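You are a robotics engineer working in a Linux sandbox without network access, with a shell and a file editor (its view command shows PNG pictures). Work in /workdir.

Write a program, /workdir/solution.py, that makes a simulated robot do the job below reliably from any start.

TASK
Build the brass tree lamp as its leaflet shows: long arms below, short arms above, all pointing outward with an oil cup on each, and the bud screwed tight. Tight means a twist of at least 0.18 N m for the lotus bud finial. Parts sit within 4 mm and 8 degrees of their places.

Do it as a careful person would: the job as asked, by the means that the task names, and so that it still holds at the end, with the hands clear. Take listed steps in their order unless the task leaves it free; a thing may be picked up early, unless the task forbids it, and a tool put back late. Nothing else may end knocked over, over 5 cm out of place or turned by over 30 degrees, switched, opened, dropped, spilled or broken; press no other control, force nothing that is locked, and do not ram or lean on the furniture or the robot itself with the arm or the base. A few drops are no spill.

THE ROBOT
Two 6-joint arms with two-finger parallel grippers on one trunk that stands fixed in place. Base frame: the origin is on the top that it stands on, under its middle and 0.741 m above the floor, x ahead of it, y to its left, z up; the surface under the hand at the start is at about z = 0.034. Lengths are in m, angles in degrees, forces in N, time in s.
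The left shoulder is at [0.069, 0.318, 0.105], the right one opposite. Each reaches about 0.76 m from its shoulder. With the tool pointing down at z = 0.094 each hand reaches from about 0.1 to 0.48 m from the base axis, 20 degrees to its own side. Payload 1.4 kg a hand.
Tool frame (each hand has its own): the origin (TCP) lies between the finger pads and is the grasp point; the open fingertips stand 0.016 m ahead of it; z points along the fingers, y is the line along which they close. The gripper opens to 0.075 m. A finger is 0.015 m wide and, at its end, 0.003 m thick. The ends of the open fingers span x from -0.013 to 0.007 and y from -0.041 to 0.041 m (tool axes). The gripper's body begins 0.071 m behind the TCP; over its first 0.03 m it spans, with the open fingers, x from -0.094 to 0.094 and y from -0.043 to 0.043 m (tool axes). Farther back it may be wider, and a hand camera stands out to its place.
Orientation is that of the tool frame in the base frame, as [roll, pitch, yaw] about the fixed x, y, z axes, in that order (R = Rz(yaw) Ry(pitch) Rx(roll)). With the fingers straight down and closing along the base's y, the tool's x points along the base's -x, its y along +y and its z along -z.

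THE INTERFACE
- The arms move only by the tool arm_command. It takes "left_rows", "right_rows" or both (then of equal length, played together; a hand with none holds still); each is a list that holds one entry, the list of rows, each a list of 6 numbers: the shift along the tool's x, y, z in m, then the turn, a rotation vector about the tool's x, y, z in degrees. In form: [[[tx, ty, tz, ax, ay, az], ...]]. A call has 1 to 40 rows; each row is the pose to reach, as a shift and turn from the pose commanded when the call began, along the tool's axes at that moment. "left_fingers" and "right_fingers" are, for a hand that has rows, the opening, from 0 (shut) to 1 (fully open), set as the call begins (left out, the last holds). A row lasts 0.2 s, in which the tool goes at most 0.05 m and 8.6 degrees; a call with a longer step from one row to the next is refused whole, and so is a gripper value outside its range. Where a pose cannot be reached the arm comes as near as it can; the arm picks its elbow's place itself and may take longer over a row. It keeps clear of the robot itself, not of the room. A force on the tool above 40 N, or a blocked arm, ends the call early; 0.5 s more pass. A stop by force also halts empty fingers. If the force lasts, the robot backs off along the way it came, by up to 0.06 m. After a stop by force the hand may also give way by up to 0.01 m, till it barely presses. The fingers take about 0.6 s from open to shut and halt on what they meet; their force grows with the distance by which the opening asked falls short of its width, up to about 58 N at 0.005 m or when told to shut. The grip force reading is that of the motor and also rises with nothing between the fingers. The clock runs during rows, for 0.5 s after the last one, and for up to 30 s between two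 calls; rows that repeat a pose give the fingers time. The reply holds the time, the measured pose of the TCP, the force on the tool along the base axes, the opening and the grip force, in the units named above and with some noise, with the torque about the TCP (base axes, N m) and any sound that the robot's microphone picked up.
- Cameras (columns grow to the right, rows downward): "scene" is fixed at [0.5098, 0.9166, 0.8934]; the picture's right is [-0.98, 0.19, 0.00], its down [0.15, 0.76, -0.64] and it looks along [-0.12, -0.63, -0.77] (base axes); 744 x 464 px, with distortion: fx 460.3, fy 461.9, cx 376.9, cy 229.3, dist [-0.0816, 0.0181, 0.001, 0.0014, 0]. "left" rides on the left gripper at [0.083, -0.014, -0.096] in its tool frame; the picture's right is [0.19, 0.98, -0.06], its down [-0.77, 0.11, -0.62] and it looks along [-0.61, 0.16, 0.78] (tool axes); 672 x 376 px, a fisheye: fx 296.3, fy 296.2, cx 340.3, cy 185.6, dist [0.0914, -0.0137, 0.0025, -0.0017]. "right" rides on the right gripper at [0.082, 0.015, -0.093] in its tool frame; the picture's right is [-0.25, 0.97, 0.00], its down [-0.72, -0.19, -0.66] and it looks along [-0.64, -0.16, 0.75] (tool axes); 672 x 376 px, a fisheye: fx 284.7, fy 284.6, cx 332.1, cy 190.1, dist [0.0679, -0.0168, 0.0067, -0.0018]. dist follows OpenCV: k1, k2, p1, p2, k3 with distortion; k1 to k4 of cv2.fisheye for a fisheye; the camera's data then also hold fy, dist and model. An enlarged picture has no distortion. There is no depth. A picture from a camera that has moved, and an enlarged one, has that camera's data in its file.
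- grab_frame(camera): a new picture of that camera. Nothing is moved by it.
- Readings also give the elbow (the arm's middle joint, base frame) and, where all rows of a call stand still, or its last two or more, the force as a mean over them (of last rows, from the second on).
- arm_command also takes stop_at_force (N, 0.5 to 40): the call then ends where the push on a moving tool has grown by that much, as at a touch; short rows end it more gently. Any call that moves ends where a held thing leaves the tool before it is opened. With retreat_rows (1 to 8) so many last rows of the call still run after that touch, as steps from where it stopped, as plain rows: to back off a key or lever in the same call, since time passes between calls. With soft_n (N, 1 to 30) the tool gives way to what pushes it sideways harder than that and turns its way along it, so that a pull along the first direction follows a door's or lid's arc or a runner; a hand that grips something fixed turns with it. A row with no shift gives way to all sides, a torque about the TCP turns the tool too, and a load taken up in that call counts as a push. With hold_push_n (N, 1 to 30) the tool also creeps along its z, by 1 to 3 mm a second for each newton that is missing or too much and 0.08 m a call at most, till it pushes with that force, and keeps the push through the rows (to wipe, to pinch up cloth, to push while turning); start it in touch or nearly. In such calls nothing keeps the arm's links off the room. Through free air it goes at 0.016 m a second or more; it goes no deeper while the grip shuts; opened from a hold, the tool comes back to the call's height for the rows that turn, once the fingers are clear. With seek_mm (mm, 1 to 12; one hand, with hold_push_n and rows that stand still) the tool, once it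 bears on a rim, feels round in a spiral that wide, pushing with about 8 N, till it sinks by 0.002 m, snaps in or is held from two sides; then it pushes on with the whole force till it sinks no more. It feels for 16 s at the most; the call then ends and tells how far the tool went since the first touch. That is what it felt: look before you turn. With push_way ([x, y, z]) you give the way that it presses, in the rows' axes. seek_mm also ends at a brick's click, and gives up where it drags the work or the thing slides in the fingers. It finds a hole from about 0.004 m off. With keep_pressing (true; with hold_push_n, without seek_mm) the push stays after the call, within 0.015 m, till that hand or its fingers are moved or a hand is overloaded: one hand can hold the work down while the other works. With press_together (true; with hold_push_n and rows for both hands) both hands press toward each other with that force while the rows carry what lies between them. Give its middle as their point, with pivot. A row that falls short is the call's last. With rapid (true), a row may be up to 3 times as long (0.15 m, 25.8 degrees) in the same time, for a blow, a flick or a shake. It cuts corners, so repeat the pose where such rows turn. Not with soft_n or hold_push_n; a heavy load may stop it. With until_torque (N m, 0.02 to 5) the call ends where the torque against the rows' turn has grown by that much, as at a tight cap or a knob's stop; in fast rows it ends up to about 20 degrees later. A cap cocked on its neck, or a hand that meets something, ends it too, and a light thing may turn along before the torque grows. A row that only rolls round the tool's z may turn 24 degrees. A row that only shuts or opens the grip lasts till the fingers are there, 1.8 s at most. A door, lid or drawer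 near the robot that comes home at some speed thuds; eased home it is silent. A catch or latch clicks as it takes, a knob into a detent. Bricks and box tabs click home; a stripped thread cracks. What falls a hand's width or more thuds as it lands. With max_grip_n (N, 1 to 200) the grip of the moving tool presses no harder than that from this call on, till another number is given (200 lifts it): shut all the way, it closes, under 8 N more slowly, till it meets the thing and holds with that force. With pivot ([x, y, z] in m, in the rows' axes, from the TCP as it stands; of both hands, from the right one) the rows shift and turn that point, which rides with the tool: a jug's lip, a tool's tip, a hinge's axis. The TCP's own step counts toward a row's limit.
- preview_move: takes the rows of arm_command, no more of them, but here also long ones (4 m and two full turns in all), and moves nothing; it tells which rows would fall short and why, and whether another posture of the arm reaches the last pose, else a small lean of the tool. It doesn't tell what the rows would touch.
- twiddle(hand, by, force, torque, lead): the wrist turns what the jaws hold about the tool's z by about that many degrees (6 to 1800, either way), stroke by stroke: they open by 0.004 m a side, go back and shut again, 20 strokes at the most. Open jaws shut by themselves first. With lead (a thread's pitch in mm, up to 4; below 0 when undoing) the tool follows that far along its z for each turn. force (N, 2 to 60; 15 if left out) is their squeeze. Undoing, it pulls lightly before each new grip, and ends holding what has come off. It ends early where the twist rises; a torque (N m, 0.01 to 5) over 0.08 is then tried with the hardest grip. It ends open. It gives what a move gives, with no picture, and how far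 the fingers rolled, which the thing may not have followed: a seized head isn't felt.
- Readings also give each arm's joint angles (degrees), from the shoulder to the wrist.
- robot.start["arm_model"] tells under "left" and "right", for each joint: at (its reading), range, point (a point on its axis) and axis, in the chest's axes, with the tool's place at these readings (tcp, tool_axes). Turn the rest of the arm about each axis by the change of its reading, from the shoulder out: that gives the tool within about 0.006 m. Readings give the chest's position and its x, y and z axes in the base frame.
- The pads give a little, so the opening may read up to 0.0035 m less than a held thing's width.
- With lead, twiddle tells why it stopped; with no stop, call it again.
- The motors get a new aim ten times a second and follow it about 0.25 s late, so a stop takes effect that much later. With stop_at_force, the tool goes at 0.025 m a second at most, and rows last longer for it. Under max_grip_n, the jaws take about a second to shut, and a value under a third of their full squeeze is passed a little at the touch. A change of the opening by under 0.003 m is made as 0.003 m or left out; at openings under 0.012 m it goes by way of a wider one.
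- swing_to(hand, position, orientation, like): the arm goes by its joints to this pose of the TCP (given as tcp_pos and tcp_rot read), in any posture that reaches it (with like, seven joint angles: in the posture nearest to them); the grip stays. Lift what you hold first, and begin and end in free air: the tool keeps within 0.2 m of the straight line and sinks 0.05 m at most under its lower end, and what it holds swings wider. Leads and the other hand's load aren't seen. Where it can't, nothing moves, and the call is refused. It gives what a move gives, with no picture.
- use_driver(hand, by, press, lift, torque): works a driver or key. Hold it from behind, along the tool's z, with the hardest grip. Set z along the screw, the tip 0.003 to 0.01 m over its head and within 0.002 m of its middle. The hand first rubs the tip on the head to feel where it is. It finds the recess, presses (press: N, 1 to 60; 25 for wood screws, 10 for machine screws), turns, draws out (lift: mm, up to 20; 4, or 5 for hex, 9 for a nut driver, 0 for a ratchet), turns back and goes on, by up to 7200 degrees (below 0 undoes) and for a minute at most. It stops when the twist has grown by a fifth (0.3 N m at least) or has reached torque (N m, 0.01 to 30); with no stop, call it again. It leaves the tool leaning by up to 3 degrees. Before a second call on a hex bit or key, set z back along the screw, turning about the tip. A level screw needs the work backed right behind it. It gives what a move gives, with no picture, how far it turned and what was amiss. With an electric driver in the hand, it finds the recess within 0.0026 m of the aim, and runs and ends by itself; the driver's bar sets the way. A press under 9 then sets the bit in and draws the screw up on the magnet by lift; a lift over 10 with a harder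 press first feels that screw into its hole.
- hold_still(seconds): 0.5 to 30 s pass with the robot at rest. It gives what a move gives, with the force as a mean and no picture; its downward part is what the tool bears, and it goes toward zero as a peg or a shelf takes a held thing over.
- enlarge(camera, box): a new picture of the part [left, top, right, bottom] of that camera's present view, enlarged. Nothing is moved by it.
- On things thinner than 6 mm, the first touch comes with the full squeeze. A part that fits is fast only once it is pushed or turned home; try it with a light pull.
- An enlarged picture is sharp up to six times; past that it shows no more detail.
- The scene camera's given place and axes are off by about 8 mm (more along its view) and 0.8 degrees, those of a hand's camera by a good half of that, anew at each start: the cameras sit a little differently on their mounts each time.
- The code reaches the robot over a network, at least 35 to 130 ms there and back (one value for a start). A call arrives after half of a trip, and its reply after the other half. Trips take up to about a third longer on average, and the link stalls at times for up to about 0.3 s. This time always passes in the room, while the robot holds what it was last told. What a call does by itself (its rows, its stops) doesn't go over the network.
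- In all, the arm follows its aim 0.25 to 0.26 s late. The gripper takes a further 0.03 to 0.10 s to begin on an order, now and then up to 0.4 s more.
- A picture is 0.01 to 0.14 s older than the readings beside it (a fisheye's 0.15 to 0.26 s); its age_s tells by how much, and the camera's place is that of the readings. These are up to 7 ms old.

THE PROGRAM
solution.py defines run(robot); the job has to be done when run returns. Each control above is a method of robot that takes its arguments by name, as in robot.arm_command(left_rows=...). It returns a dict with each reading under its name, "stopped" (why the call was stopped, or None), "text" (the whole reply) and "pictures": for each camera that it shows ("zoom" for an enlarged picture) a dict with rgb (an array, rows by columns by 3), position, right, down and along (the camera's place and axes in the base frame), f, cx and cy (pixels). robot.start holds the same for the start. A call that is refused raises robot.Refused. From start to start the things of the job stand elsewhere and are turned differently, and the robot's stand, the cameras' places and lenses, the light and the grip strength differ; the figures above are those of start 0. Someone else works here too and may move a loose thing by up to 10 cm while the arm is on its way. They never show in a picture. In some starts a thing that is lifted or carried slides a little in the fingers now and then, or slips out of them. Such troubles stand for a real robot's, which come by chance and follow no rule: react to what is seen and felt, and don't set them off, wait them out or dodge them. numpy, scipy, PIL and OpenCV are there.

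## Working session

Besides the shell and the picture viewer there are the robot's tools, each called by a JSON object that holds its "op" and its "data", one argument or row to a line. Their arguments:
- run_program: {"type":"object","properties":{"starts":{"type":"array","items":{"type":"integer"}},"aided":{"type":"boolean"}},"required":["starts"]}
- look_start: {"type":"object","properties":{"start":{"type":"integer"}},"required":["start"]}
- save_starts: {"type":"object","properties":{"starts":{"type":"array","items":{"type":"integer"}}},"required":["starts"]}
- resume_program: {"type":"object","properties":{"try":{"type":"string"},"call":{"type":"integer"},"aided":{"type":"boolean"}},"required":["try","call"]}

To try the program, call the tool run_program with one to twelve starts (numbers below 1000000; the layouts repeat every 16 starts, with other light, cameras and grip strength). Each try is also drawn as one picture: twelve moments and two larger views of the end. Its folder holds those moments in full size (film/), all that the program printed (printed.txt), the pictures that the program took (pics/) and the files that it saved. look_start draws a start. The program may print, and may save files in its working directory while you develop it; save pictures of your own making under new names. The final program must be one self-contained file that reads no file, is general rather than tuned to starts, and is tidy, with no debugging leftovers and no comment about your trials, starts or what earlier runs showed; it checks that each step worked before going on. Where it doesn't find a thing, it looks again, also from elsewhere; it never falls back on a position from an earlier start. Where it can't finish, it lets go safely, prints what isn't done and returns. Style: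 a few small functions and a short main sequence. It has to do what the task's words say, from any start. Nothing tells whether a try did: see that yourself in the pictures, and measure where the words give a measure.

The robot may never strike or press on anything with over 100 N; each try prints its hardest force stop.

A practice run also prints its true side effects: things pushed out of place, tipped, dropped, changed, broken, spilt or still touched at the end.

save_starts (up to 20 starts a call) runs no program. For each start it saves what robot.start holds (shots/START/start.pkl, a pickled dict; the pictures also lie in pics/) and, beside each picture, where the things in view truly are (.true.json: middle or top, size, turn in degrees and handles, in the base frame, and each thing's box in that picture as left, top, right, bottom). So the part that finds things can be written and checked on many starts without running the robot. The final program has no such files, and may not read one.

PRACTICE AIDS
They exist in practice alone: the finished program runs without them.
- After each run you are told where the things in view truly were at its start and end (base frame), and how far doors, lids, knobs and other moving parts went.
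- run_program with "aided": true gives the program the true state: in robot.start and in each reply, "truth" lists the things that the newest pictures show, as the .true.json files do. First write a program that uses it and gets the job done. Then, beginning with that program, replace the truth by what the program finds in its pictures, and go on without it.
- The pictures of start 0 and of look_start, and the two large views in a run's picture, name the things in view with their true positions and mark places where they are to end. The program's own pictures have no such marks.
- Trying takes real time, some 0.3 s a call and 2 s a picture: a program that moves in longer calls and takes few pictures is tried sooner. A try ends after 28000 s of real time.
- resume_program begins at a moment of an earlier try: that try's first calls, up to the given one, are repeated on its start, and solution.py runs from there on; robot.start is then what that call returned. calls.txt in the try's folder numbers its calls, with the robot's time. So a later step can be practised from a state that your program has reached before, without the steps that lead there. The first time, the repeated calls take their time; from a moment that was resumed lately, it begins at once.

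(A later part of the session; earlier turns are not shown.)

```bash
cd /workdir; cat src/80_plan.py src/85_handle.py
```

```text
# ---------------------------------------------------------------- choosing grips

TAKE, RELEASE = 12 * MM, 7 * MM
HAND_OVER = 4
ALL_ROUND = np.arange(0, 360, 15)

# The leaflet's steps. A kind goes on a carrier so many mm out and up, at these angles. It clears
# the carrier when `depth` mm above its seat, and fits it closely over the last `snug` mm.
Step = namedtuple("Step", "kind carrier out up angles depth snug")
STEPS = [Step("large cross", "foot", 0, 66, [0], 118, 79),
         Step("long arm", "large cross", 19, 22, [0, 90, 180, 270], 21, 21),
         Step("cup", "long arm", 88, 28, [0], 12, 11),
         Step("spacer", "foot", 0, 88, [0], 96, 57),
         Step("small cross", "foot", 0, 147, [45], 37, 22),
         Step("short arm", "small cross", 16.8, 22, [0, 90, 180, 270], 21, 21),
         Step("cup", "short arm", 54, 28, [0], 12, 11),
         Step("bud", "foot", 0, 177, [0], 7, 7)]


def arm_pinches(curve, straights):
    """By collar, tenon or dish, by the tube's sides, and across it where it is too straight to roll."""
    pinches = [(0, 6.5, Y, 10, 4, 0), (0, 4.5, X, 10, 3.7, 0.3), (0, -12, X, 8, 3.7, 1)]
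    pinches += [(curve(1)[0], 26.5, turn(Z, angle)[:3, 1], 21, 4, 12) for angle in range(0, 180, 20)]
    for t, angle in [*product(straights, [90]), *product([0.3, 0.45, 0.65], [0]), *product(straights[:2], [-35, 35])]:
        x, _, z = curve(t)
        line = turn(unit(curve(t, 1)), angle)[:3, 1]
        pinches.append((x, z, line, 10, 3.7 + 2.5 * t if angle == 90 else 7, x / 40 + 0.4 * bool(angle)))
    return pinches


def far_pinches(z, width):
    """With the fingers nearly level, and rolled to keep the camera off the table."""
    return [(0, z - abs(roll) / 24, turn(X, roll)[:3, 1], width, overlap, 2 + abs(roll) / 15 - overlap / 4,
             *range(104, 134, 3)) for roll, overlap in ((0, 4), (24, 4), (-24, 4), (32, 1), (-32, 1))]


# Where each kind may be pinched: x and z of the spot, the line of closing, the width there and how
# far the fingertips pass the spot (all in mm), and how poor a hold that gives.
PINCHES = {
    "large cross": [(0, 12, Y, 54.5, 7, 0), (21, 12, Y, 16.4, 5, 0.8)],
    "small cross": [(0, 12, Y, 50, 7, 0), (19, 12, Y, 16.4, 5, 0.5)],
    "long arm": arm_pinches(LONG_ARM, [0.31, 0.45, 0.68]),
    "short arm": arm_pinches(SHORT_ARM, [0.13, 0.5, 0.7]),
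    "cup": [(0, 26, Y, 43, 9, 0), (0, 2, Y, 23, 5, 3), *far_pinches(28, 43)],
    "spacer": [(0, 29.5, Y, 34, 10, 0), (0, 53, Y, 25, 6, 0.3), (0, 6, Y, 25, 6, 0.5), *far_pinches(55, 27)],
    "bud": [(0, 41, Y, 30.5, 8, 0.3), (0, 8, Y, 20, 6, 0)]}


def symmetries(kind):
    return turn(Z, [0] if "arm" in kind else ALL_ROUND[::6] if "cross" in kind else ALL_ROUND)


def way_up(hand, T, height):
    """Tool poses that lead up. Far out, where the arm has no reach to spare, it swings as a whole."""
    heights = np.linspace(0, height, 4)[1:, None]
    side = np.cross(T[..., None, :3, 3] - hand.stand[:3, 3], Z)
    swing = unit(side) * heights * np.interp(norm(side, axis=-1, keepdims=True), [0.5, 0.62], [0, 90])
    ways = screw(np.concatenate([0 * swing, swing], -1)) @ T[..., None, :, :]
    ways[..., :3, 3] = T[..., None, :3, 3] + heights * Z
    return ways


def way_out(hand, T):
    """Tool poses that lead from a grip out to free air: back along the fingers, then up."""
    back = T[..., None, :, :] @ shift(np.outer([0, -0.012, -0.025], Z))
    return np.concatenate([back, way_up(hand, back[..., -1, :, :], 0.05)], -3)


def pokes(space, points):
    """Free tool poses, leaning every way, with the tips of the shut fingers on some of the points."""
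    found = []
    for _ in range(60):
        heading, tilt, roll = RNG.uniform([0, 110, 0], [360, 180, 360], (5000, 3)).T
        poses = shift(RNG.choice(points, 5000)) @ turn(Z, heading) @ turn(Y, tilt) @ turn(Z, roll) @ shift(-FINGERTIP * Z)
        found += [*poses[np.isfinite(effort(space, poses[:, None], 0))]]
        if len(found) > 600:
            break
    return np.reshape(found, (-1, 4, 4))


@cache
def all_grips(kind, shape):
    """The tool poses in a part's frame, by symmetry and pinch, that meet it nowhere else, with
    their widths and costs."""
    found = []
    for x, z, line, width, overlap, cost, *angles in PINCHES[kind]:
        width *= shape.size
        for way in (line, -line)[:1 if len(symmetries(kind)) > 4 else 2]:
            spot = shift(np.array([x, 0, z]) * MM * shape.size)
            spot[:3, :3] = Rotation.align_vectors(way, Y)[0].as_matrix()
            for grip in spot @ turn(Y, angles or np.arange(0, 360, 10)) @ shift([-1.2 * MM, 0, overlap * MM - FINGERTIP]):
                along, across, ahead = apply(inv(grip), shape.skin).T / MM
                across = across[(ahead < 17) & (along < 6.5) & (along > 0.85 * ahead - 19.5)
                                & (np.abs(across) < width / 2 + 12)]
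                if np.ptp(across) < width + 1.5:
                    middle = (across.min() + across.max()) / 2
                    found.append((grip @ shift(middle * MM * Y), round(np.ptp(across)) * MM, cost))
    grips, widths, costs = map(np.array, zip(*found))
    return symmetries(kind)[:, None] @ grips, widths, costs


def effort(space, ways, openings):
    """A cost for each way of the tool, which grows near obstacles and joint limits."""
    q = space.hand.joints(ways)
    slack = space.hand.slack(q).min(-1)
    gaps, openings = np.where(slack > 2, 1.0, 0), np.broadcast_to(openings, slack.shape)
    for step, opening in product(range(q.shape[-2]), np.unique(openings)):
        some = (gaps > MM) & (openings == opening)
        gaps[some] = np.minimum(gaps[some], space.gap(q[some][:, step], opening))
    return np.where(gaps > MM, 3 * MM / gaps.clip(MM) + 5 / slack.clip(2), np.inf)


def apart(hand, grip, width, grips, widths):
    """Which grips of the other hand leave this one room, on the same thing."""
    def padded(hand, opening):
        spheres = hand.gripper(opening)
        return spheres + np.outer(spheres[:, 3] > 0.015, [0, 0, 0, 0.012])

    others = np.array([padded(hand.mate, w + TAKE) for w in widths])
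    return ball_gap(moved(grips, others), moved(grip, padded(hand, width + RELEASE))) > 4 * MM


class Plan:
    """What it costs each hand to bring a step's part from each grip to one of the free seats."""

    def __init__(self, room, step):
        self.room, self.kind, self.seats = room, step.kind, free_seats(room, step)
        self.depth, self.snug = step.depth * MM * room.size, step.snug * MM * room.size
        self.grips, self.widths, self.costs = all_grips(step.kind, room.shapes[step.kind])
        self.direct = {hand: self.seating(hand, self.grips, self.widths).min((0, 1)) + self.costs
                       for hand in room.hands}
        self.to_go = {hand: self.via_mate(hand) for hand in room.hands}

    def seating(self, hand, grips, widths):
        """The cost of setting the part on each seat, with each grip."""
        seated = np.array([carrier.pose @ place @ grips for carrier, place in self.seats])
        down = shift(np.outer(np.arange(self.depth + 0.015, 0.005, -0.025), Z)) @ seated[..., None, :, :]
        space, widths = Space(self.room, hand, alone=True), np.broadcast_to(widths, seated.shape[:-2])
        costs = effort(space, np.concatenate([way_out(hand, seated), down], -3), widths + RELEASE)
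        able = np.isfinite(costs)
        costs[able] = np.maximum(costs[able], effort(space, down[able], widths[able] - 5 * MM))
        return costs

    def via_mate(self, hand):
        costs = np.minimum(self.direct[hand], 2 * HAND_OVER + self.direct[hand].min())
        costs = np.minimum(costs, 3 * HAND_OVER + self.direct[hand.mate].min())
        for i in np.argsort(self.direct[hand.mate])[:8:2]:
            free = apart(hand.mate, self.grips[0, i], self.widths[i], self.grips, self.widths).any(0)
            costs[free] = np.minimum(costs[free], HAND_OVER + self.direct[hand.mate][i])
        return costs


def best_pick(room, thing, to_go=None):
    """The cost, hand, grip and width of the best way to take up a part; after failures, another."""
    (grips, widths, holds), options = all_grips(thing.kind, room.shapes[thing.kind]), []
    for hand in room.hands:
        ways = np.concatenate([way_out(hand, thing.pose @ grips), way_up(hand, thing.pose @ grips, 0.07)], -3)
        costs = (effort(Space(room, hand, -2 * MM, alone=True), ways, widths + TAKE) + 0.2 * holds
                 + (to_go[hand] if to_go else 0) + 0.4 * room.failures * RNG.random(len(holds)))
        costs += 3 * (Space(room, hand, without=[thing]).clearance(moved(thing.pose @ grips, hand.gaze)) < 0)
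        best = np.unravel_index(costs.argmin(), costs.shape)
        options.append((costs[best], hand, grips[best], widths[best[1]]))
    return min(options, key=first)


def free_seats(room, step):
    taken = [(t.seat[0], t.seat[1][:2].tolist()) for t in room.lamp if t.kind == step.kind]
    return [(carrier, place) for carrier in room.lamp if carrier.kind == step.carrier
            for place in turn(Z, step.angles) @ shift(np.array([step.out, 0, step.up]) * MM * room.size)
            if (carrier, place[:2].tolist()) not in taken]
# ---------------------------------------------------------------- taking, passing and seating parts

def reach(room, hand, pose):
    way = way_out(hand, pose)
    travel(room, hand, hand.joints(way[-1]))
    hand.settle(way[2])
    hand.glide(pose)


def grasp(hand, thing, grip, width):
    """Shut the fingers, which centre the part and turn it flat to their pads."""
    hand.set_fingers(0)
    if not max(width - 8 * MM, 3.5 * MM) < hand.opening < width + 6 * MM:
        hand.set_fingers(width + TAKE)
        raise Setback(f"the fingers missed the {thing.kind}")
    hand.grip = grip @ screw(unscrew(inv(thing.pose @ grip) @ hand.pose) * [1, 0, 1, 0, 1, 0])


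def let_go(hand, opening):
    hand.load = None
    hand.set_fingers(opening)
    hand.glide(*way_out(hand, hand.pose)[2::3])


def pick(room, thing, hand, grip, width):
    travel(room, hand.mate, PARKED)
    hand.set_fingers(width + TAKE)
    travel(room, hand, hand.joints(way_out(hand, thing.pose @ grip)[-1]))
    sight(room, [hand], {thing: level(thing, 2 * MM, 2, 0.6 * MM, 0.5)})
    try:
        hand.settle(way_out(hand, thing.pose @ grip)[2])
        hand.glide(thing.pose @ grip)
        sight(room, [hand], {thing: level(thing, 1.5 * MM, 1.5, 0.4 * MM, 0.5)})
        if norm((hand.pose - thing.pose @ grip)[:3, 3]) > 5 * MM:
            raise Setback(f"the {thing.kind} has moved")
        grasp(hand, thing, grip, width)
    except Setback:
        let_go(hand, width + TAKE)
        raise
    hand.load = thing
    hand.glide(way_up(hand, hand.pose, 0.07)[-1])
    sight(room, [hand], {thing: in_fingers(hand)})


def meeting(room, giver, grip, opening):
    """Joint angles at which the giver offers its part, and at which the taker waits before it."""
    taker, back = giver.mate, shift(np.outer([0, -0.03, -0.06], Z))
    poses = any_way(RNG.uniform([0.15, -0.2, 0.13], [0.45, 0.2, 0.36], (6000, 3)))
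    give, take = (hand.joints((poses @ g)[:, None] @ back) for hand, g in ((giver, giver.grip), (taker, grip)))
    slack = np.minimum(giver.slack(give), taker.slack(take)).min(1)
    worth = slack.clip(None, 15) - 20 * poses[:, 2, 3] - np.abs(give[:, 0] - giver.q).max(1) / 30
    spaces = [Space(room, hand, room.cruise, alone=True) for hand in (giver, taker)]
    for i in [i for i in np.argsort(-worth) if slack[i] > 5][:100]:
        arms = taker.body(take[i, 0], opening)[2 * len(FINGER):], giver.bulk(give[i])
        if min(spaces[0].gap(give[i]).min(), spaces[1].gap(take[i], opening).min(), ball_gap(*arms) + 0.02) > 0.02:
            return give[i, 0], take[i, -1]
    return None


def hand_over(room, plan, giver):
    thing, taker = giver.load, giver.mate
    free = apart(giver, giver.grip, giver.opening + 2 * MM, plan.grips, plan.widths)
    costs = np.where(free, plan.to_go[taker], np.inf) + RNG.uniform(0, 0.3, free.shape)
    costs += 2 * (plan.grips[..., :3, 2] @ giver.grip[:3, 2] - 0.3).clip(0)
    for i in np.argsort(costs, None)[:min(80, np.isfinite(costs).sum())]:
        grip, width = plan.grips.reshape(-1, 4, 4)[i], plan.widths[i % len(plan.widths)]
        if postures := meeting(room, giver, grip, width + TAKE):
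            break
    else:
        raise Setback(f"the hands find no way to pass the {thing.kind}")
    taker.set_fingers(width + TAKE)
    arrange(room, giver, *postures)
    sight(room, [taker, giver], {thing: level(thing, 1.5 * MM, 3, 1.5 * MM, 3)})
    try:
        taker.settle(thing.pose @ grip @ shift(-0.025 * Z))
        taker.glide(thing.pose @ grip)
        grasp(taker, thing, grip, width)
    except Setback:
        taker.glide(taker.pose @ shift(-0.06 * Z))
        raise
    giver.load, taker.load = None, thing
    giver.relax()
    giver.set_fingers(giver.opening + RELEASE + 2 * MM)
    giver.glide(giver.pose @ shift(-0.06 * Z))
    sight(room, [taker, giver], {thing: in_fingers(taker)})


def slide_on(hand, seated, plan):
    """Lower the part in short steps. Where it catches, shake it, and then lift it and try aside."""
    for height in np.arange(plan.snug + 3 * MM, plan.depth + 0.014, 0.013)[::-1]:
        hand.settle(shift(height * Z) @ seated)
    heights, aim = np.linspace(plan.snug - 4 * MM, -1.5 * MM, int(plan.snug / 0.008) + 2), seated
    for height in heights:
        for k in range(12):
            if k > 1:
                aside = np.r_[0.8 * MM * np.sqrt(k) * turn(Z, 137.5 * k)[:3, 0], 0, 0, 3 * np.sin(2 * k)]
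                aim = seated @ inv(hand.grip) @ screw(aside) @ hand.grip
                hand.glide(shift(2 * MM * Z) @ hand.pose, shift(((hand.pose - seated)[2, 3] + 3 * MM) * Z) @ aim)
            hand.glide(shift(height * Z) @ aim, tremble=k > 0 or height == heights[0])
            if (hand.pose - seated)[2, 3] < max(height + 2.5 * MM, 2 * MM):
                break
        else:
            raise Setback(f"the {plan.kind} does not slide on")


def line_up(room, hand, plan, seat, twist):
    """Bring the held part over its seat, watched by both cameras. Gives the tool's seated pose."""
    thing, watcher, (carrier, place) = hand.load, hand.mate, seat

    def over(height):
        return shift(height * Z) @ carrier.pose @ place @ twist @ hand.grip

    def joint():
        points = apply(over(plan.depth + 0.012) @ inv(hand.grip), thing.shape.balls[:, :3])
        points = np.vstack([points, spots(carrier)])
        mouth = (carrier.pose @ place)[:3, 3] + ("arm" not in thing.kind) * plan.depth * Z
        return points[norm(points - mouth, axis=1) < 0.05]

    q = hand.joints(np.array([hand.pose, *way_out(hand, over(0)), over(plan.depth + 0.02)]))
    eyes = [over(plan.depth) @ hand.mount] + [watcher.pose @ watcher.mount] * bool(room.failures)
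    post, before = vantage(room, watcher, joint(), np.array(eyes)[:, :3, 3], q), carrier.pose
    arrange(room, watcher, post, q[-1])
    for _ in range(3):
        sight(room, [hand, watcher], {thing: in_fingers(hand), carrier: level(carrier, 1.5 * MM, 1, MM, 0.3)}, joint())
        if norm((hand.pose - over(0))[:2, 3]) < 5 * MM and norm(unscrew(inv(hand.pose) @ over(0))[3:]) < 3:
            break
        hand.glide(over(plan.depth + 0.015))
    for part in set(room.lamp) - {carrier}:
        part.pose = shift((carrier.pose - before)[:3, 3] * [1, 1, 0]) @ part.pose
    return over(0)


def check_seat(room, thing, seat):
    carrier, place = seat
    seen = [thing] if carrier.kind == "foot" else [thing, carrier]
    sight(room, room.hands, {part: level(part, MM, 2, MM, 1) for part in seen})
    off = inv(carrier.pose @ place) @ thing.pose
    if norm(off[:3, 3] * [0.5, 0.5, 1]) > 4 * MM or off[2, 2] < np.cos(np.radians(7)):
        thing.lost = True
        raise Setback(f"the {thing.kind} is not on its seat")


def insert(room, hand, plan, seat, twist):
    thing, seated = hand.load, line_up(room, hand, plan, seat, twist)
    try:
        slide_on(hand, seated, plan)
        hand.relax()
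        check_seat(room, thing, seat)
    except Setback:
        thing.seat = None if hand.load else seat
        hand.glide(shift((plan.depth + 0.02) * Z) @ seated)
        raise
    thing.seat = seat
    let_go(hand, hand.opening + RELEASE + MM)
    check_seat(room, thing, seat)


def deliver(room, plan):
    """Bring the part that one hand holds to a seat, passing it on where that hand cannot."""
    for _ in range(4):
        hand = next(hand for hand in room.hands if hand.load)
        twists = symmetries(plan.kind)
        costs = plan.seating(hand, twists @ hand.grip, hand.opening + MM)
        if costs.min() < HAND_OVER + plan.to_go[hand.mate].min():
            seat, twist = np.unravel_index(costs.argmin(), costs.shape)
            return insert(room, hand, plan, plan.seats[seat], twists[twist])
        hand_over(room, plan, hand)
    raise Setback(f"no grip brings the {plan.kind} to its place")
```

```bash
cd /workdir; cat src/87_clear.py src/88_screw.py src/90_main.py; cat dev/main_c.py dev/prelude.py dev/trace.py
```

```text
# ---------------------------------------------------------------- bringing parts within easy reach

def ease(room, thing, points):
    """How well places suit a thing. The lamp is best between the arms; a part at half an arm's
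    reach, away from lamp, trunk, blocks and shelf."""
    def distance(place, enough=1):
        return norm((points - place)[..., :2], axis=-1).clip(0, enough)

    if thing.kind == "foot":
        return -distance(0.33 * X)
    radius = np.minimum(*[distance(hand.stand[:3, 3]) for hand in room.hands])
    blocks = sum(distance(block.centre, 0.2) for block in room.things if "block" in block.kind)
    return (distance(room.lamp[0].centre, 0.25) + distance(0, 0.25) + 0.4 * blocks
            - (np.abs(radius - 0.38) - 0.08).clip(0) - (points @ room.ahead - room.edge + 0.12).clip(0))


def put_down(room, hand):
    """Lay the held part, as flat as the grip allows, on a spot that stays free and easy to get at."""
    thing, count = hand.load, 4000
    places = (RNG.dirichlet([1, 1], count)[..., None] * RNG.choice(room.places, (count, 2))).sum(1)
    rest, tilts = RNG.integers(0, 2, count), RNG.choice([0, 0, 15, 40, 80], count)
    poses = (turn(Z, RNG.uniform(0, 360, count)) @ turn(Y, tilts) @ turn(Z, RNG.uniform(0, 360, count))
             @ np.array([*rests(thing.kind, thing.shape)])[rest] @ shift(-thing.shape.bounds[:3]))
    poses = shift(places - np.outer(apply(poses, thing.shape.hull)[..., 2].min(1), Z)) @ poses
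    later = bare(room, STEPS)
    later.things += room.loose
    space = Space(later, hand, -2 * MM, alone=True)
    gaps = space.clearance(moved(poses, thing.shape.balls + [0, 0, 0, 0.01]))
    costs = (effort(space, way_out(hand, poses @ hand.grip), hand.opening + TAKE) + np.where(gaps > 0, 0, np.inf)
             - 60 * gaps - 30 * ease(room, thing, places) + 10 * rest * ("arm" not in thing.kind) + tilts / 5)
    if np.isinf(costs.min()):
        raise Setback(f"the {thing.kind} cannot be laid down as it is held")
    reach(room, hand, poses[costs.argmin()] @ hand.grip)
    let_go(hand, hand.opening + TAKE)
    sight(room, [hand], {thing: level(thing, 3 * MM, 4, MM, 2)})


def touches(thing, hand, poses):
    """The way in which the shut fingers bear on a thing when lowered from each pose; 0 if they miss."""
    tips, skin = hand.gripper(0)[hand.gripper(0)[:, 2] > -0.03], thing.skin
    tree, normals = cKDTree(skin), np.zeros((len(poses), 3))
    for depth in np.arange(9, 0, -1) * MM:
        centres = apply(poses, tips[:, :3]) - depth * Z
        gaps, nearest = tree.query(centres, distance_upper_bound=8 * MM)
        closest = np.arange(len(poses)), (gaps - tips[:, 3]).argmin(1)
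        met = (gaps - tips[:, 3])[closest] < 0.5 * MM
        normals[met] = unit(skin[nearest[closest][met]] - centres[closest][met])
    return normals


def strokes(room, hand, thing, ways):
    """For each way of a thing, how surely a fingertip on it draws it along, and from which tool pose."""
    space, past = (Space(room, hand, -2 * MM, without, alone=True) for without in ([], [thing]))
    starts = pokes(space, thing.cloud[thing.cloud[:, 2] < thing.cloud[:, 2].min() + 0.035] + 6 * MM * Z)
    starts = starts[np.isfinite(effort(space, way_up(hand, starts, 0.05), 0))]
    normals = np.array([touches(thing, hand, shift(3.5 * MM * off) @ starts) for off in (X, Y, -X, -Y)])
    for way in ways:
        pulls = unit(0.6 * unit(way[[1, -1]] - way[[0, -2]]) - Z)
        sure = np.interp(normals @ pulls.T, [0.5, 0.9], [0.3, 1]).prod(0).min(1)
        best = np.argsort(-sure)[:80]
        poses = shift(way[::-4] - 5 * MM * Z) @ starts[best, None]
        costs = effort(past, np.concatenate([poses, way_up(hand, poses[:, 0], 0.05)], 1), 0)
        yield max(zip(sure[best] / (1 + costs / 20), starts[best]), key=first, default=(0, None))


def best_stroke(room, thing):
    """The likely gain in ease, the hand, the tool's start and the way, in two legs, of the best
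    stroke. An end that grazes the shelf just swings aside."""
    legs = turn(Z, RNG.uniform(0, 360, (1500, 2)))[..., :3, 0] * RNG.uniform(MM, 0.011, (1500, 2, 1))
    ways, roomy = np.cumsum(legs.repeat(10, 1), 1), copy(room)
    roomy.edge += 0.025 * ("arm" in thing.kind)
    gains = ease(room, thing, thing.centre + ways[:, -1]) - ease(room, thing, thing.centre) - norm(legs, axis=2).sum(1)
    outline = moved(thing.pose, thing.shape.balls[::len(thing.shape.balls) // 150 + 1])
    gaps = Space(roomy, room.hands[0], without=[thing]).clearance(moved(shift(ways), outline))
    gains = (gaps.min(1) > 0) * (gains + gaps[:, -1] - 0.02 + 0.01 * room.failures * (thing.kind in PARTS))
    best = np.argsort(-gains)[np.arange(min(30, int(np.sum(gains > 0)**0.5)))**2]
    for i in best[:12 * (thing.kind in PARTS)]:
        gains[i] += 0.1 * handy(room, Thing(thing.kind, thing.shape, shift(ways[i, -1]) @ thing.pose))
    return max(((sure * gains[i], hand, start, ways[i]) for hand in room.hands
                for i, (sure, start) in zip(best, strokes(room, hand, thing, ways[best]))), key=first, default=[0])


def drag(room, thing, hand, start, way):
    """Press a fingertip on the thing and draw it over the table."""
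    travel(room, hand.mate, PARKED)
    hand.set_fingers(0)
    travel(room, hand, hand.joints(way_up(hand, start, 0.05)[-1]))
    spot = inv(thing.pose) @ start
    sight(room, [hand], {thing: level(thing, 2 * MM, 2, 0.6 * MM, 0.5)})
    if norm(off := (thing.pose @ spot - start)[:3, 3]) > 8 * MM:
        raise Setback(f"the {thing.kind} has moved")
    hand.settle(start := shift(off) @ start)
    try:
        for poses in ([start] * 10, through([start, *shift(way) @ start], 6 * MM, 5)):
            hand.press(poses, 8 if thing.kind == "foot" else 3)
    finally:
        for part in room.lamp if thing.kind == "foot" else [thing]:
            part.pose, part.lost = shift((hand.pose - start)[:3, 3] * [1, 1, 0]) @ part.pose, part is thing
        hand.forget_aim()
        hand.glide(way_up(hand, hand.pose, 0.06)[-1])


def shelve(room, thing):
    """Carry or push a part to an easier place, or else one of the things that are in the way."""
    stand, foot = nearest_hand(room, thing.centre).stand[:3, 3], room.lamp[0]
    way = unit(thing.centre - stand)
    near = {part: (part is not thing) * norm(part.centre - thing.centre + 0.08 * way) for part in room.loose}
    things = [part for part in sorted(near, key=near.get) if near[part] < 0.12 + 0.01 * room.failures]
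    if abs(np.cross(foot.centre - stand, way)[2]) < 0.08 + 0.01 * room.failures:
        things.insert(1, foot)
    crowded = np.isfinite(best_pick(bare(room, []), thing)[0])
    for may_push, other in product([False, True] if crowded else [True], things):
        if other is not foot and (hold := best_pick(room, other))[0] < np.inf:
            pick(room, other, *hold[1:])
            return put_down(room, hold[1])
        if may_push and (stroke := best_stroke(room, other))[0] > MM:
            return drag(room, other, *stroke[1:])
    raise Setback(f"no hand reaches the {thing.kind}")


def bare(room, steps):
    """The room as it would be without the loose parts, and with these steps done."""
    later = copy(room)
    later.things = [thing for thing in room.things if thing not in room.loose]
    for step in steps:
        for seat in free_seats(later, step):
            later.things.append(Thing(step.kind, room.shapes[step.kind], seat[0].pose @ seat[1], seat))
    return later


def handy(room, thing):
    """Whether a hand would get at a part even when the lamp has grown up to it."""
    last = max(i for i, step in enumerate(STEPS) if step.kind == thing.kind)
    return np.isfinite(best_pick(bare(room, STEPS[:last + 1]), thing)[0])


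def hemmed_in(room):
    for thing in room.loose:
        thing.handy = thing.handy or handy(room, thing)
    return [thing for thing in room.loose if not thing.handy]
# ---------------------------------------------------------------- screwing the bud down

SNUG, TIGHT = 0.1, 0.33  # N m


def turning_arc(room, hand, bud):
    """Tool poses, in the foot's frame, that turn the bud through a wide arc with a steep grip."""
    space, arcs = Space(room, hand, without=[bud], alone=True), []
    for tilt in range(20, 55, 5):
        grips = (turn(Z, np.arange(720, 0, -2)) @ shift(215 * MM * room.size * Z)
                 @ turn(Y, 180 - tilt) @ shift(3 * MM * X))
        runs = ndimage.label(effort(space, room.lamp[0].pose @ grips[:, None], 0.05) < 1.2)[0]
        arcs += [(min(np.sum(runs == k), 45) - tilt / 5, grips[runs == k][:60]) for k in set(runs) - {0}]
    if not arcs:
        raise Setback("no hand can turn the bud")
    return max(arcs, key=first)[1]


def hold_down(room, hand, mate_at):
    """Press on the foot with the shut fingers, so that the lamp does not turn along."""
    space = Space(room, hand, alone=True, mate_at=mate_at)
    poses = pokes(space, apply(room.lamp[0].pose, loft(ROUND, [(60, 23)])[0] * MM * room.size))
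    costs = effort(space, way_out(hand, poses), 0) + 2 * poses[:, 2, 2]
    if np.isinf(costs).all():
        raise Setback("no hand can hold the foot")
    hand.set_fingers(0)
    reach(room, hand, poses[costs.argmin()])
    hand.press([hand.goal] * 12, 10)
    hand.forget_aim()


def twist(hand, arc, gently):
    """One stroke. Gives the twist that the bud has borne."""
    hand.glide(arc[0])
    hand.set_fingers(0)
    if hand.opening < 0.02:
        raise Setback("the fingers missed the bud")
    helix, twists = shift(np.outer(np.linspace(0, -1.5 * MM, len(arc)), Z)) @ arc, [0, 0]
    if gently:
        for pose in helix:
            hand.play([pose])
            twists.append(hand.read("torque")[2])
            if min(twists[-2:]) > TIGHT:
                break
    else:
        hand.play(helix[2::3], until_torque=SNUG)
        twists = [SNUG * bool(hand.reply["stopped"])]
    hand.set_fingers(hand.opening + TAKE)
    hand.anchor()
    hand.play(arc[norm(arc - hand.pose, axis=(1, 2)).argmin()::-3])
    return min(twists[-2:])


def screw_down(room):
    foot, bud = room.lamp[0], next(thing for thing in room.lamp if thing.kind == "bud")
    hand, place, borne = nearest_hand(room, bud.centre), bud.seat[1], 0
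    grips = turning_arc(room, hand, bud)
    travel(room, hand, PARKED)
    hold_down(room, hand.mate, hand.joints(foot.pose @ grips[::8]))
    try:
        hand.set_fingers(WIDEST)
        travel(room, hand, hand.joints(foot.pose @ grips[0]))
        for count in range(60):
            if count % 6 == 0:
                sight(room, [hand], {bud: level(bud, 2 * MM, 0.1, 0.5 * MM, 0.3)})
            borne = twist(hand, shift((bud.centre - foot.centre) * [1, 1, 0]) @ foot.pose @ grips, borne >= SNUG)
            place[2, 3] = max(place[2, 3] - len(grips) / 180 * MM, 170 * MM * room.size)
            bud.pose[2, 3] = (foot.pose @ place)[2, 3]
            if borne > TIGHT:
                return borne
        raise Setback("the bud does not come tight")
    finally:
        hand.set_fingers(WIDEST)
        let_go(hand.mate, 0)
# ---------------------------------------------------------------- keeping track, and the job

PARTS = ["large cross", "spacer", "small cross", "bud"] + 4 * ["long arm", "short arm", "cup", "cup"]


def missing(room):
    return list((Counter(PARTS) - Counter(thing.kind for thing in room.things)).elements())


def first_look(room):
    """Calibrate the arms on the table's grain, and find the shelf, the foot and the parts."""
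    find_shelf(room)
    views = survey(room)
    room.height = calibrate(room.hands, views)
    refine_shelf(room, views)
    volume, room.shapes = Volume(room, views, table_cells(room)), make_shapes()
    find(room, views, volume, ["foot"])
    if not room.things:
        raise Setback("the lamp's foot is not to be seen")
    room.size = room.things[0].shape.size
    room.shapes = {kind: shape.sized(room.size) for kind, shape in room.shapes.items()}
    find(room, views, volume, ["large block", "small block"])
    find(room, views, Volume(room, views, table_cells(room)), PARTS)
    room.places = np.array([(*thing.centre[:2], room.height) for thing in room.things])
    room.cruise = OVER_PARTS


def look_about(room, middle, radius, count):
    """New pictures of the table round a place, and the missing parts that they show."""
    cells = table_cells(room)
    cells = cells[norm((cells - middle)[:, :2], axis=1) < radius]
    hands = [hand for hand in room.hands if radius > 0.5 or hand is nearest_hand(room, middle)]
    for hand in room.hands:
        travel(room, hand, PARKED)
    views = scan(room, hands, cells, count)
    if missing(room):
        find(room, views, Volume(room, views, cells), missing(room))
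    return views


def review_lamp(room):
    """See where the lamp stands now, and whether each part is still on its seat."""
    foot = room.lamp[0]
    views = look_about(room, foot.centre, 0.2, 6)
    top = max(room.lamp, key=lambda thing: thing.pose[2, 3] * ("cross" in thing.kind))
    for thing, slide, spin in ((foot, 0.04, 0.1), (top, 0.5 * MM, 12)):
        moved_thing = copy(thing)
        fit({moved_thing: level(thing, slide, spin, 0.1 * MM, 0.01)}, views)
        move = moved_thing.pose @ inv(thing.pose)
        for part in room.lamp * bool(moved_thing.quality > 0.15):
            part.pose = move @ part.pose
    foot.lost = False
    for part in room.lamp[1:]:
        if part.kind == "cup" or "arm" in part.kind:
            seen = copy(part)
            fit({seen: level(part, MM, 1, MM, 1)}, views, set(room.things) - {part})
            part.lost |= seen.quality < 0.3 or norm(seen.centre - part.centre) > 4 * MM
        if part.lost and not inspect(room, part):
            part.seat = None


def inspect(room, part):
    """Whether a close look, or else another from elsewhere, shows the part on its seat."""
    eyes = []
    for _ in range(3):
        for hand in room.hands:
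            travel(room, hand, vantage(room, hand, spots(part), eyes, [hand.mate.q]))
            eyes.append((hand.pose @ hand.mount)[:3, 3])
        with suppress(Setback):
            part.pose = part.seat[0].pose @ part.seat[1]
            check_seat(room, part, part.seat)
            return True
    return False


def take_stock(room):
    """Find again whatever is not where it was thought to be."""
    for hand in room.hands:
        if hand.load and room.failures % 3 == 0:
            put_down(room, hand)
    if any(thing.lost for thing in room.lamp):
        review_lamp(room)
    for thing in [thing for thing in room.loose if thing.lost]:
        room.things.remove(thing)
        look_about(room, thing.centre, 0.2, 5)


def advance(room, step):
    """Make way for the step, or else bring one more of its parts to a seat."""
    if not room.held and step.kind in missing(room):
        look_about(room, room.lamp[0].centre, 2, 10)
        if step.kind not in [thing.kind for thing in room.loose]:
            raise Setback(f"no {step.kind} is to be seen")
    if not room.held and room.failures < 6 and (things := hemmed_in(room)):
        return shelve(room, things[room.failures % len(things)])
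    plan = Plan(room, step)
    if not room.held:
        picks = [(*best_pick(room, thing, plan.to_go), thing) for thing in room.loose if thing.kind == step.kind]
        cost, hand, grip, width, thing = min(picks, key=first)
        if np.isinf(cost):
            return shelve(room, picks[room.failures % len(picks)][-1])
        pick(room, thing, hand, grip, width)
    deliver(room, plan)


def work(room):
    """Do the next piece of the job. Gives whether all is done."""
    if not room.things:
        first_look(room)
    take_stock(room)
    if steps := [step for step in STEPS if free_seats(room, step)]:
        advance(room, steps[0])
    elif room.twist < TIGHT:
        room.twist = screw_down(room)
        room.lamp[0].lost = True
    else:
        return True
    return False


def run(robot):
    room = Room(robot)
    for _ in range(120):
        try:
            if room.failures > 12 or work(room):
                break
            room.failures = 0
        except (Setback, robot.Refused) as setback:
            print(f"Setback: {setback}")
            room.failures += 1
    for hand in room.hands:
        with suppress(Setback, robot.Refused):
            if hand.load:
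                put_down(room, hand)
            travel(room, hand, PARKED)
    left = Counter(PARTS) - Counter(thing.kind for thing in room.lamp)
    if left or room.twist < TIGHT:
        print(f"Not done: {''.join(f'{n} x {kind} not fitted, ' for kind, n in left.items())}"
              f"the bud's twist is {room.twist:.2f} N m.")
    else:
        print(f"The lamp is built, and the bud bore {room.twist:.2f} N m.")
_run=run
def run(robot):
    global Room,first_look
    room=restore(robot);things=room.things;Room=lambda r:room
    room.places=np.array([(*t.centre[:2],room.height) for t in things])
    rise(room)
    _run(robot)
import time,pickle,os,sys
np.set_printoptions(precision=2,suppress=True,linewidth=200)
def restore(robot,f=None):
    c=pickle.load(open(f"/workdir/cache/{f or os.getcwd().split('start')[-1]}.pkl",'rb'))
    if robot.start is None: robot.start=c['start']
    room=Room(robot);room.height,room.ahead,room.edge,room.size=c['height'],c['ahead'],c['edge'],c['size'];room.cruise=OVER_PARTS
    room.shapes={k:s.sized(room.size) for k,s in make_shapes().items()}
    room.things=[Thing(k,room.shapes[k],T) for k,T in c['things']]
    for h,(e,g,t) in zip(room.hands,c['hands']): h.set_errors(e);h.grey,h.table_hue=g,t
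    return room
def rise(room):
    for hand in room.hands:
        hand.anchor();hand.sweep(hand.q + [0, -12, -10, 0, 0, 0]);hand.sweep([hand.q[0], *PARKED[1:]])
    for hand in room.hands: travel(room,hand,PARKED)
def save_state(room,name):
    ix={t:i for i,t in enumerate(room.things)}
    pickle.dump(([(t.kind,t.pose,t.seat and (ix[t.seat[0]],t.seat[1]),t.lost) for t in room.things],[(ix.get(h.load),h.grip,h.opening,h.bracket,h.lens,h.errors,h.grey,h.table_hue) for h in room.hands],(room.height,room.ahead,room.edge,room.size),{k:v for k,v in room.hands[0].reply.items() if k!='pictures'}),open(name,'wb'))
def load_state(robot,path):
    ts,hs,r,reply=pickle.load(open(path,'rb'))
    robot.start=dict(robot.start or reply,pictures={'left':hs[0][4],'right':hs[1][4]})
    room=Room(robot);room.height,room.ahead,room.edge,room.size=r;room.cruise=OVER_PARTS
    room.shapes={k:s.sized(room.size) for k,s in make_shapes().items()}
    room.things=[Thing(t[0],room.shapes[t[0]],t[1]) for t in ts]
    for t,(_,_,s,l) in zip(room.things,ts): t.seat=s and (room.things[s[0]],s[1]);t.lost=l
    for h,(l,h.grip,h.opening,h.bracket,_,e,h.grey,h.table_hue) in zip(room.hands,hs):
        h.set_errors(e);h.load=None if l is None else room.things[l];h.forget_aim()
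        back=(h.bracket@[0,0,-.014,1])[:3]/MM;h.palm=np.vstack([PALM,balls(back,back,21),balls(back,(-15,0,-135),11)])
    return room
LOG=open('log.txt','w');T0=time.time();NPIC=[0];NFIT=[0]
def log(*a): print('%4.0f'%(time.time()-T0),*a,file=LOG,flush=True)
_vinit=View.__init__
def vinit(self,hand,picture): _vinit(self,hand,picture);self.picture=picture
View.__init__=vinit
_fit=fit
def pack(t): return (t.kind,t.pose,t.shape.size)
def fit(spreads,views,others=(),sizes=0,at_odds=False):
    if sys._getframe(1).f_code.co_name=='fit_guess': return _fit(spreads,views,others,sizes)
    pre=[(pack(t),s) for t,s in spreads.items()]
    _fit(spreads,views,others,sizes,at_odds);NFIT[0]+=1
    vs=[dict(name=v.hand.name,rgb=cv2.imencode('.png',v.rgb)[1],f=v.f,centre=v.centre,pose=v.pose,opening=v.opening,other_arm=v.other_arm,hand=(v.hand.mount,v.hand.palm,v.hand.grey,v.hand.table_hue)) for v in views]
    pickle.dump((pre,[(t.pose,t.quality) for t in spreads],[pack(t) for t in others if t not in spreads],vs),open(f'fit{NFIT[0]}.pkl','wb'))
    log(f'  fit{NFIT[0]}',*[f'{t.kind} q{t.quality:.2f} {np.round((t.pose-p[1])[:3,3]*1e3,1)} {np.round(unscrew(t.pose@inv(p[1]))[3:],1)}' for t,(p,_) in zip(spreads,pre)])
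def traced(f):
    def g(*a,**k):
        log(f.__name__,*[getattr(x,'name',None) or getattr(x,'kind','') for x in a if hasattr(x,'name') or hasattr(x,'kind')])
        return f(*a,**k)
    return g
for _n in 'pick hand_over insert put_down drag screw_down review_lamp inspect look_about shelve first_look'.split():
    if _n in globals(): globals()[_n]=traced(globals()[_n])
_glide=Hand.glide
def glide(self,*goals,**k):
    _glide(self,*goals,**k);c=sys._getframe(1).f_code.co_name
    log('    glide',c,np.round((self.pose-goals[-1])[:3,3]*1e3,1),np.round(unscrew(self.pose@inv(goals[-1]))[3:],1),'z%.1f'%(self.pose[2,3]*1e3),'F',self.read('ft_force'),'T',self.read('torque'))
Hand.glide=glide
_sf=Hand.set_fingers
def sf(self,o,**k): _sf(self,o,**k);log('    fingers',self.name,'%.1f -> %.1f'%(o*1e3,self.opening*1e3),self.read('grip_force'),'F',self.read('ft_force'))
Hand.set_fingers=sf
_cmd=Hand.command
def cmd(self,aims,**k):
    try: _cmd(self,aims,**k)
    finally:
        extra=[l for l in self.reply['text'].split('\n') if l and not l.startswith(('left_','right_','time_s','chest','left joints','right joints'))]
        if extra: log('    TEXT',extra,self.q.round(1).tolist(),self.mate.q.round(1).tolist())
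Hand.command=cmd
_setback=Setback.__init__
def sbi(self,*a): _setback(self,*a);log('SETBACK',*a)
Setback.__init__=sbi
_work=work;NW=[0,0]
def work(room):
    NW[0]+=1;NW[1]+=room.failures>0
    if room.things: save_state(room,f'state{NW[0]}.pkl')
    log('WORK',NW[0],'t',room.hands[0].reply.get('time_s'),'cpu %.0f'%time.process_time())
    if NW[1]>22 or NW[0]>60: room.failures=99;raise Setback('dev limit')
    return _work(room)
```

```bash
cd /workdir; python3 build.py lib; cd dev; cat dry.py all.sh t_all.py story.sh; cat ../src/58_find.py
```

```text
"""dry run of solution.py on the kinematic mock, without vision"""
from cached import *
import os,traceback
for f in sys.argv[1:]:
    os.makedirs(f'/tmp/dry_start{f}',exist_ok=True);os.chdir(f'/tmp/dry_start{f}')
    G={};exec(compile(open('/workdir/solution.py').read(),'/workdir/solution.py','exec'),G)
    def sight(room,hands,spreads,p=None):
        for t in spreads: t.lost=False
    def grasp(hand,thing,g,w,**k): hand.set_fingers(w);hand.grip=inv(thing.pose)@hand.pose
    def review(room):
        for t in room.lamp: t.lost=False
    _drag=G['drag'];_gl=G['Hand'].glide;last=[]
    def gl(self,*g,**k):
        last[:]=[(g[0]-self.goal)[:3,3]];_gl(self,*g,**k)
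    G['Hand'].glide=gl
    def drag(room,h,t,*a):
        _drag(room,h,t,*a);t.lost=False;t.pose=shift(last[0]*.7)@t.pose;G['log']('dragged',last[0])
    def twist(h,arc,g): h.glide(arc[0]);h.play(arc[::3]);return .4
    def look(*a): raise SystemExit('missing')
    G.update(sight=sight,grasp=grasp,review_lamp=review,drag=drag,twist=twist,look_about=look)
    _sb=G['Setback'].__init__;ns=[0]
    def sb(self,*a):
        _sb(self,*a);fr=sys._getframe(1)
        while fr and 'room' not in fr.f_locals: fr=fr.f_back
        ns[0]+=1;G['save_state'](fr.f_locals['room'],f'sb{ns[0]}.pkl')
        if ns[0]>14: raise SystemExit('too many')
    G['Setback'].__init__=sb;G['print']=lambda s,*a,**k:s.startswith('Setback') or print(s,*a,**k)
    m=Mock(pickle.load(open(f'/workdir/cache/{f}.pkl','rb'))['start']);t0=time.process_time()
    try: G['run'](m)
    except SystemExit as e: print(e)
    except Exception: print(traceback.format_exc(limit=-2)[-500:])
    L=open('log.txt').read()
    print('==',f,'cpu %.0f'%(time.process_time()-t0),'calls',m.calls,'rows',m.rows,{k:L.count(' '+k+' ')-L.count('glide '+k) for k in 'pick hand_over insert put_down drag'.split()},dict(Counter(l.split('SETBACK')[1] for l in L.split('\n') if 'SETBACK' in l)),flush=True)
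#!/bin/bash
# usage: all.sh script.py  -> runs over all surveyed starts in two processes
export OMP_NUM_THREADS=1 OPENBLAS_NUM_THREADS=1
python3 $1 ${A:-6 12 16 17 18 19 20 21} > /tmp/o1 2>&1 & python3 $1 ${B:-23 24 26 27 29 30 31} > /tmp/o2 2>&1; wait; tail -c 3500 /tmp/o1; tail -c 3500 /tmp/o2
from off import *
np.set_printoptions(precision=1)
for f in sys.argv[1:]:
    p=spath(f);t0=time.process_time()
    room,views,truth=calibrated(p);room.shapes=make_shapes()
    s=truth[0]['size'][2]/.184;refine_shelf(room,views)
    vol=Volume(room,views,table_cells(room))
    find(room,views,vol,['foot']);k=room.things[0].shape.size;room.shapes={n:sh.sized(k) for n,sh in room.shapes.items()}
    find(room,views,vol,['large block','small block'])
    find(room,views,Volume(room,views,table_cells(room)),PARTS)
    K=PARTS+['large block','small block','foot']
    for t in room.things: K.remove(t.kind)
    print(f,'%.3f'%(k/s),K,' '.join(f'{t.kind}{t.quality:.2f}' for t in room.things if t.quality<.6),'%.0fs'%(time.process_time()-t0),'up',[round(t.quality,2) for t in room.things if 'arm' in t.kind and t.pose[2,2]>.9])
    pickle.dump([(t.kind,t.pose,t.shape.size) for t in room.things],open(p.replace('survey','things'),'wb'))
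#!/bin/bash
# compact story of a traced run
for d in "$@"; do echo "== $d"; grep -v -e '  glide' -e '  fingers' -e '  fit' -e '  TEXT' /workdir/runs/$d/log.txt | awk '{$1="";print}' | sed 's/ WORK \([0-9]*\).*/|\1/; s/long arm/LA/; s/short arm/SA/; s/large cross/LX/; s/small cross/SX/; s/ left/ L/; s/ right/ R/; s/hand_over.*/ho/; s/SETBACK the /!!/; s/SETBACK /!!/; s/insert \(.\).*/ins\1/; s/pick \(.\) /\1:/' | cut -c1-60 | tr '\n' ',' | sed 's/, /,/g;s/,|/ |/g'; echo; done
# ---------------------------------------------------------------- finding things on the table

# How each kind may rest on the table: its tilts about its own x and then about the level y.
RESTS = {"foot": [(0, 0)], "large block": [(0, 0), (90, 0)], "small block": [(0, 0), (90, 0)],
         "large cross": [(0, 0), (90, 45), (90, 0)], "small cross": [(0, 0), (90, 45), (90, 0)],
         "long arm": [(88, -4), (-88, -4), (0, 0)], "short arm": [(88, -6), (-88, -6), (0, 0)],
         "cup": [(0, 0), (72, 0), (180, 0)], "spacer": [(0, 0), (81, 0)], "bud": [(82, 0), (0, 0)]}
VOXEL = np.array([2, 2, 4]) * MM


def rests(kind, shape, lean=0):
    """Poses in which a thing lies on the table, or leans by that much on something else."""
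    for (x, y), (dx, dy) in product(RESTS[kind], {(lean, 0), (-lean, 0), (0, lean), (0, -lean)}):
        rest = turn(Y, y + dy) @ turn(X, x + dx)
        yield shift(-apply(rest, shape.skin)[:, 2].min() * Z) @ rest


class Volume:
    """A grid over the table that holds how brassy each place looks, averaged over the views."""

    def __init__(self, room, views, cells):
        self.corner = np.r_[cells.min(0)[:2] - 0.02, room.height + VOXEL[2] / 2]
        size = np.ceil((np.ptp(cells, axis=0)[:2] + 0.04) / VOXEL[:2]).astype(int)
        sums = np.zeros((24, *size, 2), np.float32)
        for view, block in product(views, [thing for thing in room.things if "block" in thing.kind]):
            view.mask_wood(apply(block.pose, block.shape.edges[:, 0]))
        for view in views:
            rays = (grid(*map(np.arange, view.rgb.shape[:2]))[..., ::-1] - view.centre) / view.f
            steep = -(rays @ view.pose[2, :2] + view.pose[2, 2]) / np.sqrt(1 + (rays**2).sum(2))
            weight = ((steep - 0.25).clip(0)**2 * (view.filled & ~view.fingers)
                      * np.where(view.colours == OTHER, 0.3, 1))
            image = np.float32(np.dstack([weight * np.array([0, 0, 0.55, 1])[view.colours], weight]))
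            for k, layer in enumerate(sums):
                layer += view.plan_view(image, self.corner + k * VOXEL * Z, VOXEL[0], size)
        self.value = np.moveaxis(sums[..., 0] / (sums[..., 1] + 0.02), 0, 2).copy()

    def steps(self, offsets):
        """How far apart in the flattened grid places are that differ by the offsets."""
        return np.rint(offsets / VOXEL).astype(int) @ self.value.strides // self.value.itemsize

    def at(self, points):
        return self.value.take(self.steps(points - self.corner), mode="clip")

    def matches(self, shape, rest, spots):
        """Poses of a shape, resting so with a middle point on each spot and turned as fits best
        there, and by how much the inside of each is brassier than its surroundings."""
        inside = apply(rest, shape.cloud)
        inside = inside[inside[:, 2] < 0.09]
        count, off = (80, 7 * MM) if shape.bounds[3] < 0.08 else (250, 18 * MM)
        around = RNG.choice(inside, 4000) + unit(RNG.normal(size=(4000, 3)) * [1, 1, 0]) * off
        around = around[cKDTree(inside).query(around)[0] > 0.65 * off][:2 * count]
        around = around[~shape.hides(apply(inv(rest), around), inv(rest)[:3, 2])][:count]
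        middle = inside[norm(inside - inside.mean(0), axis=1).argmin()]
        spots = spots[self.at(spots + middle * Z) > 0.3]
        turns = turn(Z, np.arange(0, 360, 9)) @ shift(-middle * [1, 1, 0])
        pattern = apply(turns, np.vstack([RNG.choice(inside, len(around)), around])) - VOXEL * Z / 2
        origins = self.steps(spots + VOXEL * Z / 2 - self.corner)
        signs = np.repeat(np.float32([1, -1]), len(around)) / len(around)
        scores = np.array([signs @ self.value.take(p[:, None] + origins, mode="clip") for p in self.steps(pattern)])
        return shift(spots) @ turns[scores.argmax(0)] @ rest, scores.max(0)


def leeway(frame, *sizes):
    """Moves by which a thing may be off, of these sizes along and about a frame's axes."""
    return unscrew(frame @ screw(np.diag(sizes) / 100) @ inv(frame)) * 100


def level(thing, slide, spin, lift, tilt):
    centre = shift(thing.shape.bounds[:3])
    centre[:3, :3] = thing.pose[:3, :3].T
    return leeway(centre, slide, slide, lift, tilt, tilt, spin)


def best_views(thing, views, others):
    """The views that show the thing best, from different sides."""
    points = thing.skin[::len(thing.skin) // 30]
    rays = np.array([view.eye for view in views]) - points.mean(0)
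    worth = [np.mean(v.shows(points, others) & (v.pixel(v.colours, v.project(points)) != OTHER)) for v in views]
    worth, chosen = np.power(worth, 4) / norm(rays, axis=1)**2, []
    while len(chosen) < 4 and worth.max() > 0.2:
        chosen.append(views[worth.argmax()])
        worth *= norm(unit(rays) - unit(rays[worth.argmax()]), axis=1).clip(0, 0.6) / 0.6
    return chosen


def overlaps(thing, others):
    points = thing.skin[::len(thing.skin) // 80]
    near = [other.skin[::4] for other in others if norm((other.pose - thing.pose)[:3, 3]) < 0.25]
    return bool(near) and np.mean(cdist(points, np.vstack(near)).min(1) < 4 * MM) > 0.2


def guesses(room, volume, kinds, lean):
    """Where the brass in the volume suggests things of the kinds."""
    places = volume.corner * [1, 1, 0] + grid(*map(np.arange, volume.value.shape[:2]), [0])[:, :, 0] * VOXEL
    volume.value[places @ room.ahead > room.edge - 2 * MM] = 0
    for known in room.things:
        if "block" not in known.kind:
            low = known.cloud[known.cloud[:, 2] < room.height + 0.035] * [1, 1, 0]
            volume.value[cKDTree(low).query(places, distance_upper_bound=3 * MM)[0] < 1] = 0
    spots = places[volume.value.max(2) > 0.3] + room.height * Z
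    for kind in dict.fromkeys(kinds):
        shape, ranked = room.shapes[kind], []
        for rest in rests(kind, shape, lean):
            poses, scores = volume.matches(shape, rest, thin(spots, np.ptp(shape.skin) / 35))
            centres = apply(poses, shape.bounds[None, :3])[:, 0]
            for _ in range(kinds.count(kind) + 2):
                if len(scores) and scores.max() > 0.1:
                    ranked.append((scores.max(), Thing(kind, shape, poses[scores.argmax()])))
                    scores[norm(centres - centres[scores.argmax()], axis=1) < 0.6 * shape.bounds[3]] = 0
        yield from (thing for _, thing in sorted(ranked, key=lambda r: -r[0])[:kinds.count(kind) + 3])


def fit_guess(thing, views, others, lean):
    """The foot gives the size of all things. The volume shows neither how its post is turned nor,
    for sure, which end of an arm is which."""
    slide, spin, sizes = {"foot": (5, 0.1, 0.04), "block": (8, 5, 0), "cross": (3, 20, 0)}.get(
        thing.kind.split()[-1], (3, 5, 0))
    tilt = 2 + lean / 4 if thing.kind in PARTS else 0.2
    fit({thing: level(thing, slide * MM, spin, (1 + lean / 8) * MM, tilt)}, views, others, sizes)
    angles = range(0, 90, 15) if thing.kind == "foot" else [180] * ("arm" in thing.kind and int(thing.quality < 0.6))
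    turned = [Thing(thing.kind, thing.shape, shift(thing.centre) @ turn(Z, angle) @ shift(-thing.centre) @ thing.pose)
              for angle in angles]
    for other in turned:
        fit({other: level(other, MM if sizes else 5 * MM, 5, MM, tilt)}, views, others, sizes / 8)
    return max([thing, *turned], key=lambda other: other.quality)


def find(room, views, volume, kinds):
    """Add to the room those things of the kinds that the views show, the clearest first."""
    kinds = list(kinds)
    for least, lean in ((0.6, 0), (0.6, 14), (0.55, 30), (0.5, 0), (0.45, 20), (0.36, 0)):
        tried = [fit_guess(thing, chosen, room.things, lean) for thing in guesses(room, volume, kinds, lean)
                 if not overlaps(thing, room.things) and (chosen := best_views(thing, views, room.things))]
        for thing in sorted(tried, key=lambda thing: -thing.quality):
            if thing.kind in kinds and thing.quality > least and not overlaps(thing, room.things):
                room.things.append(thing)
                kinds.remove(thing.kind)
```

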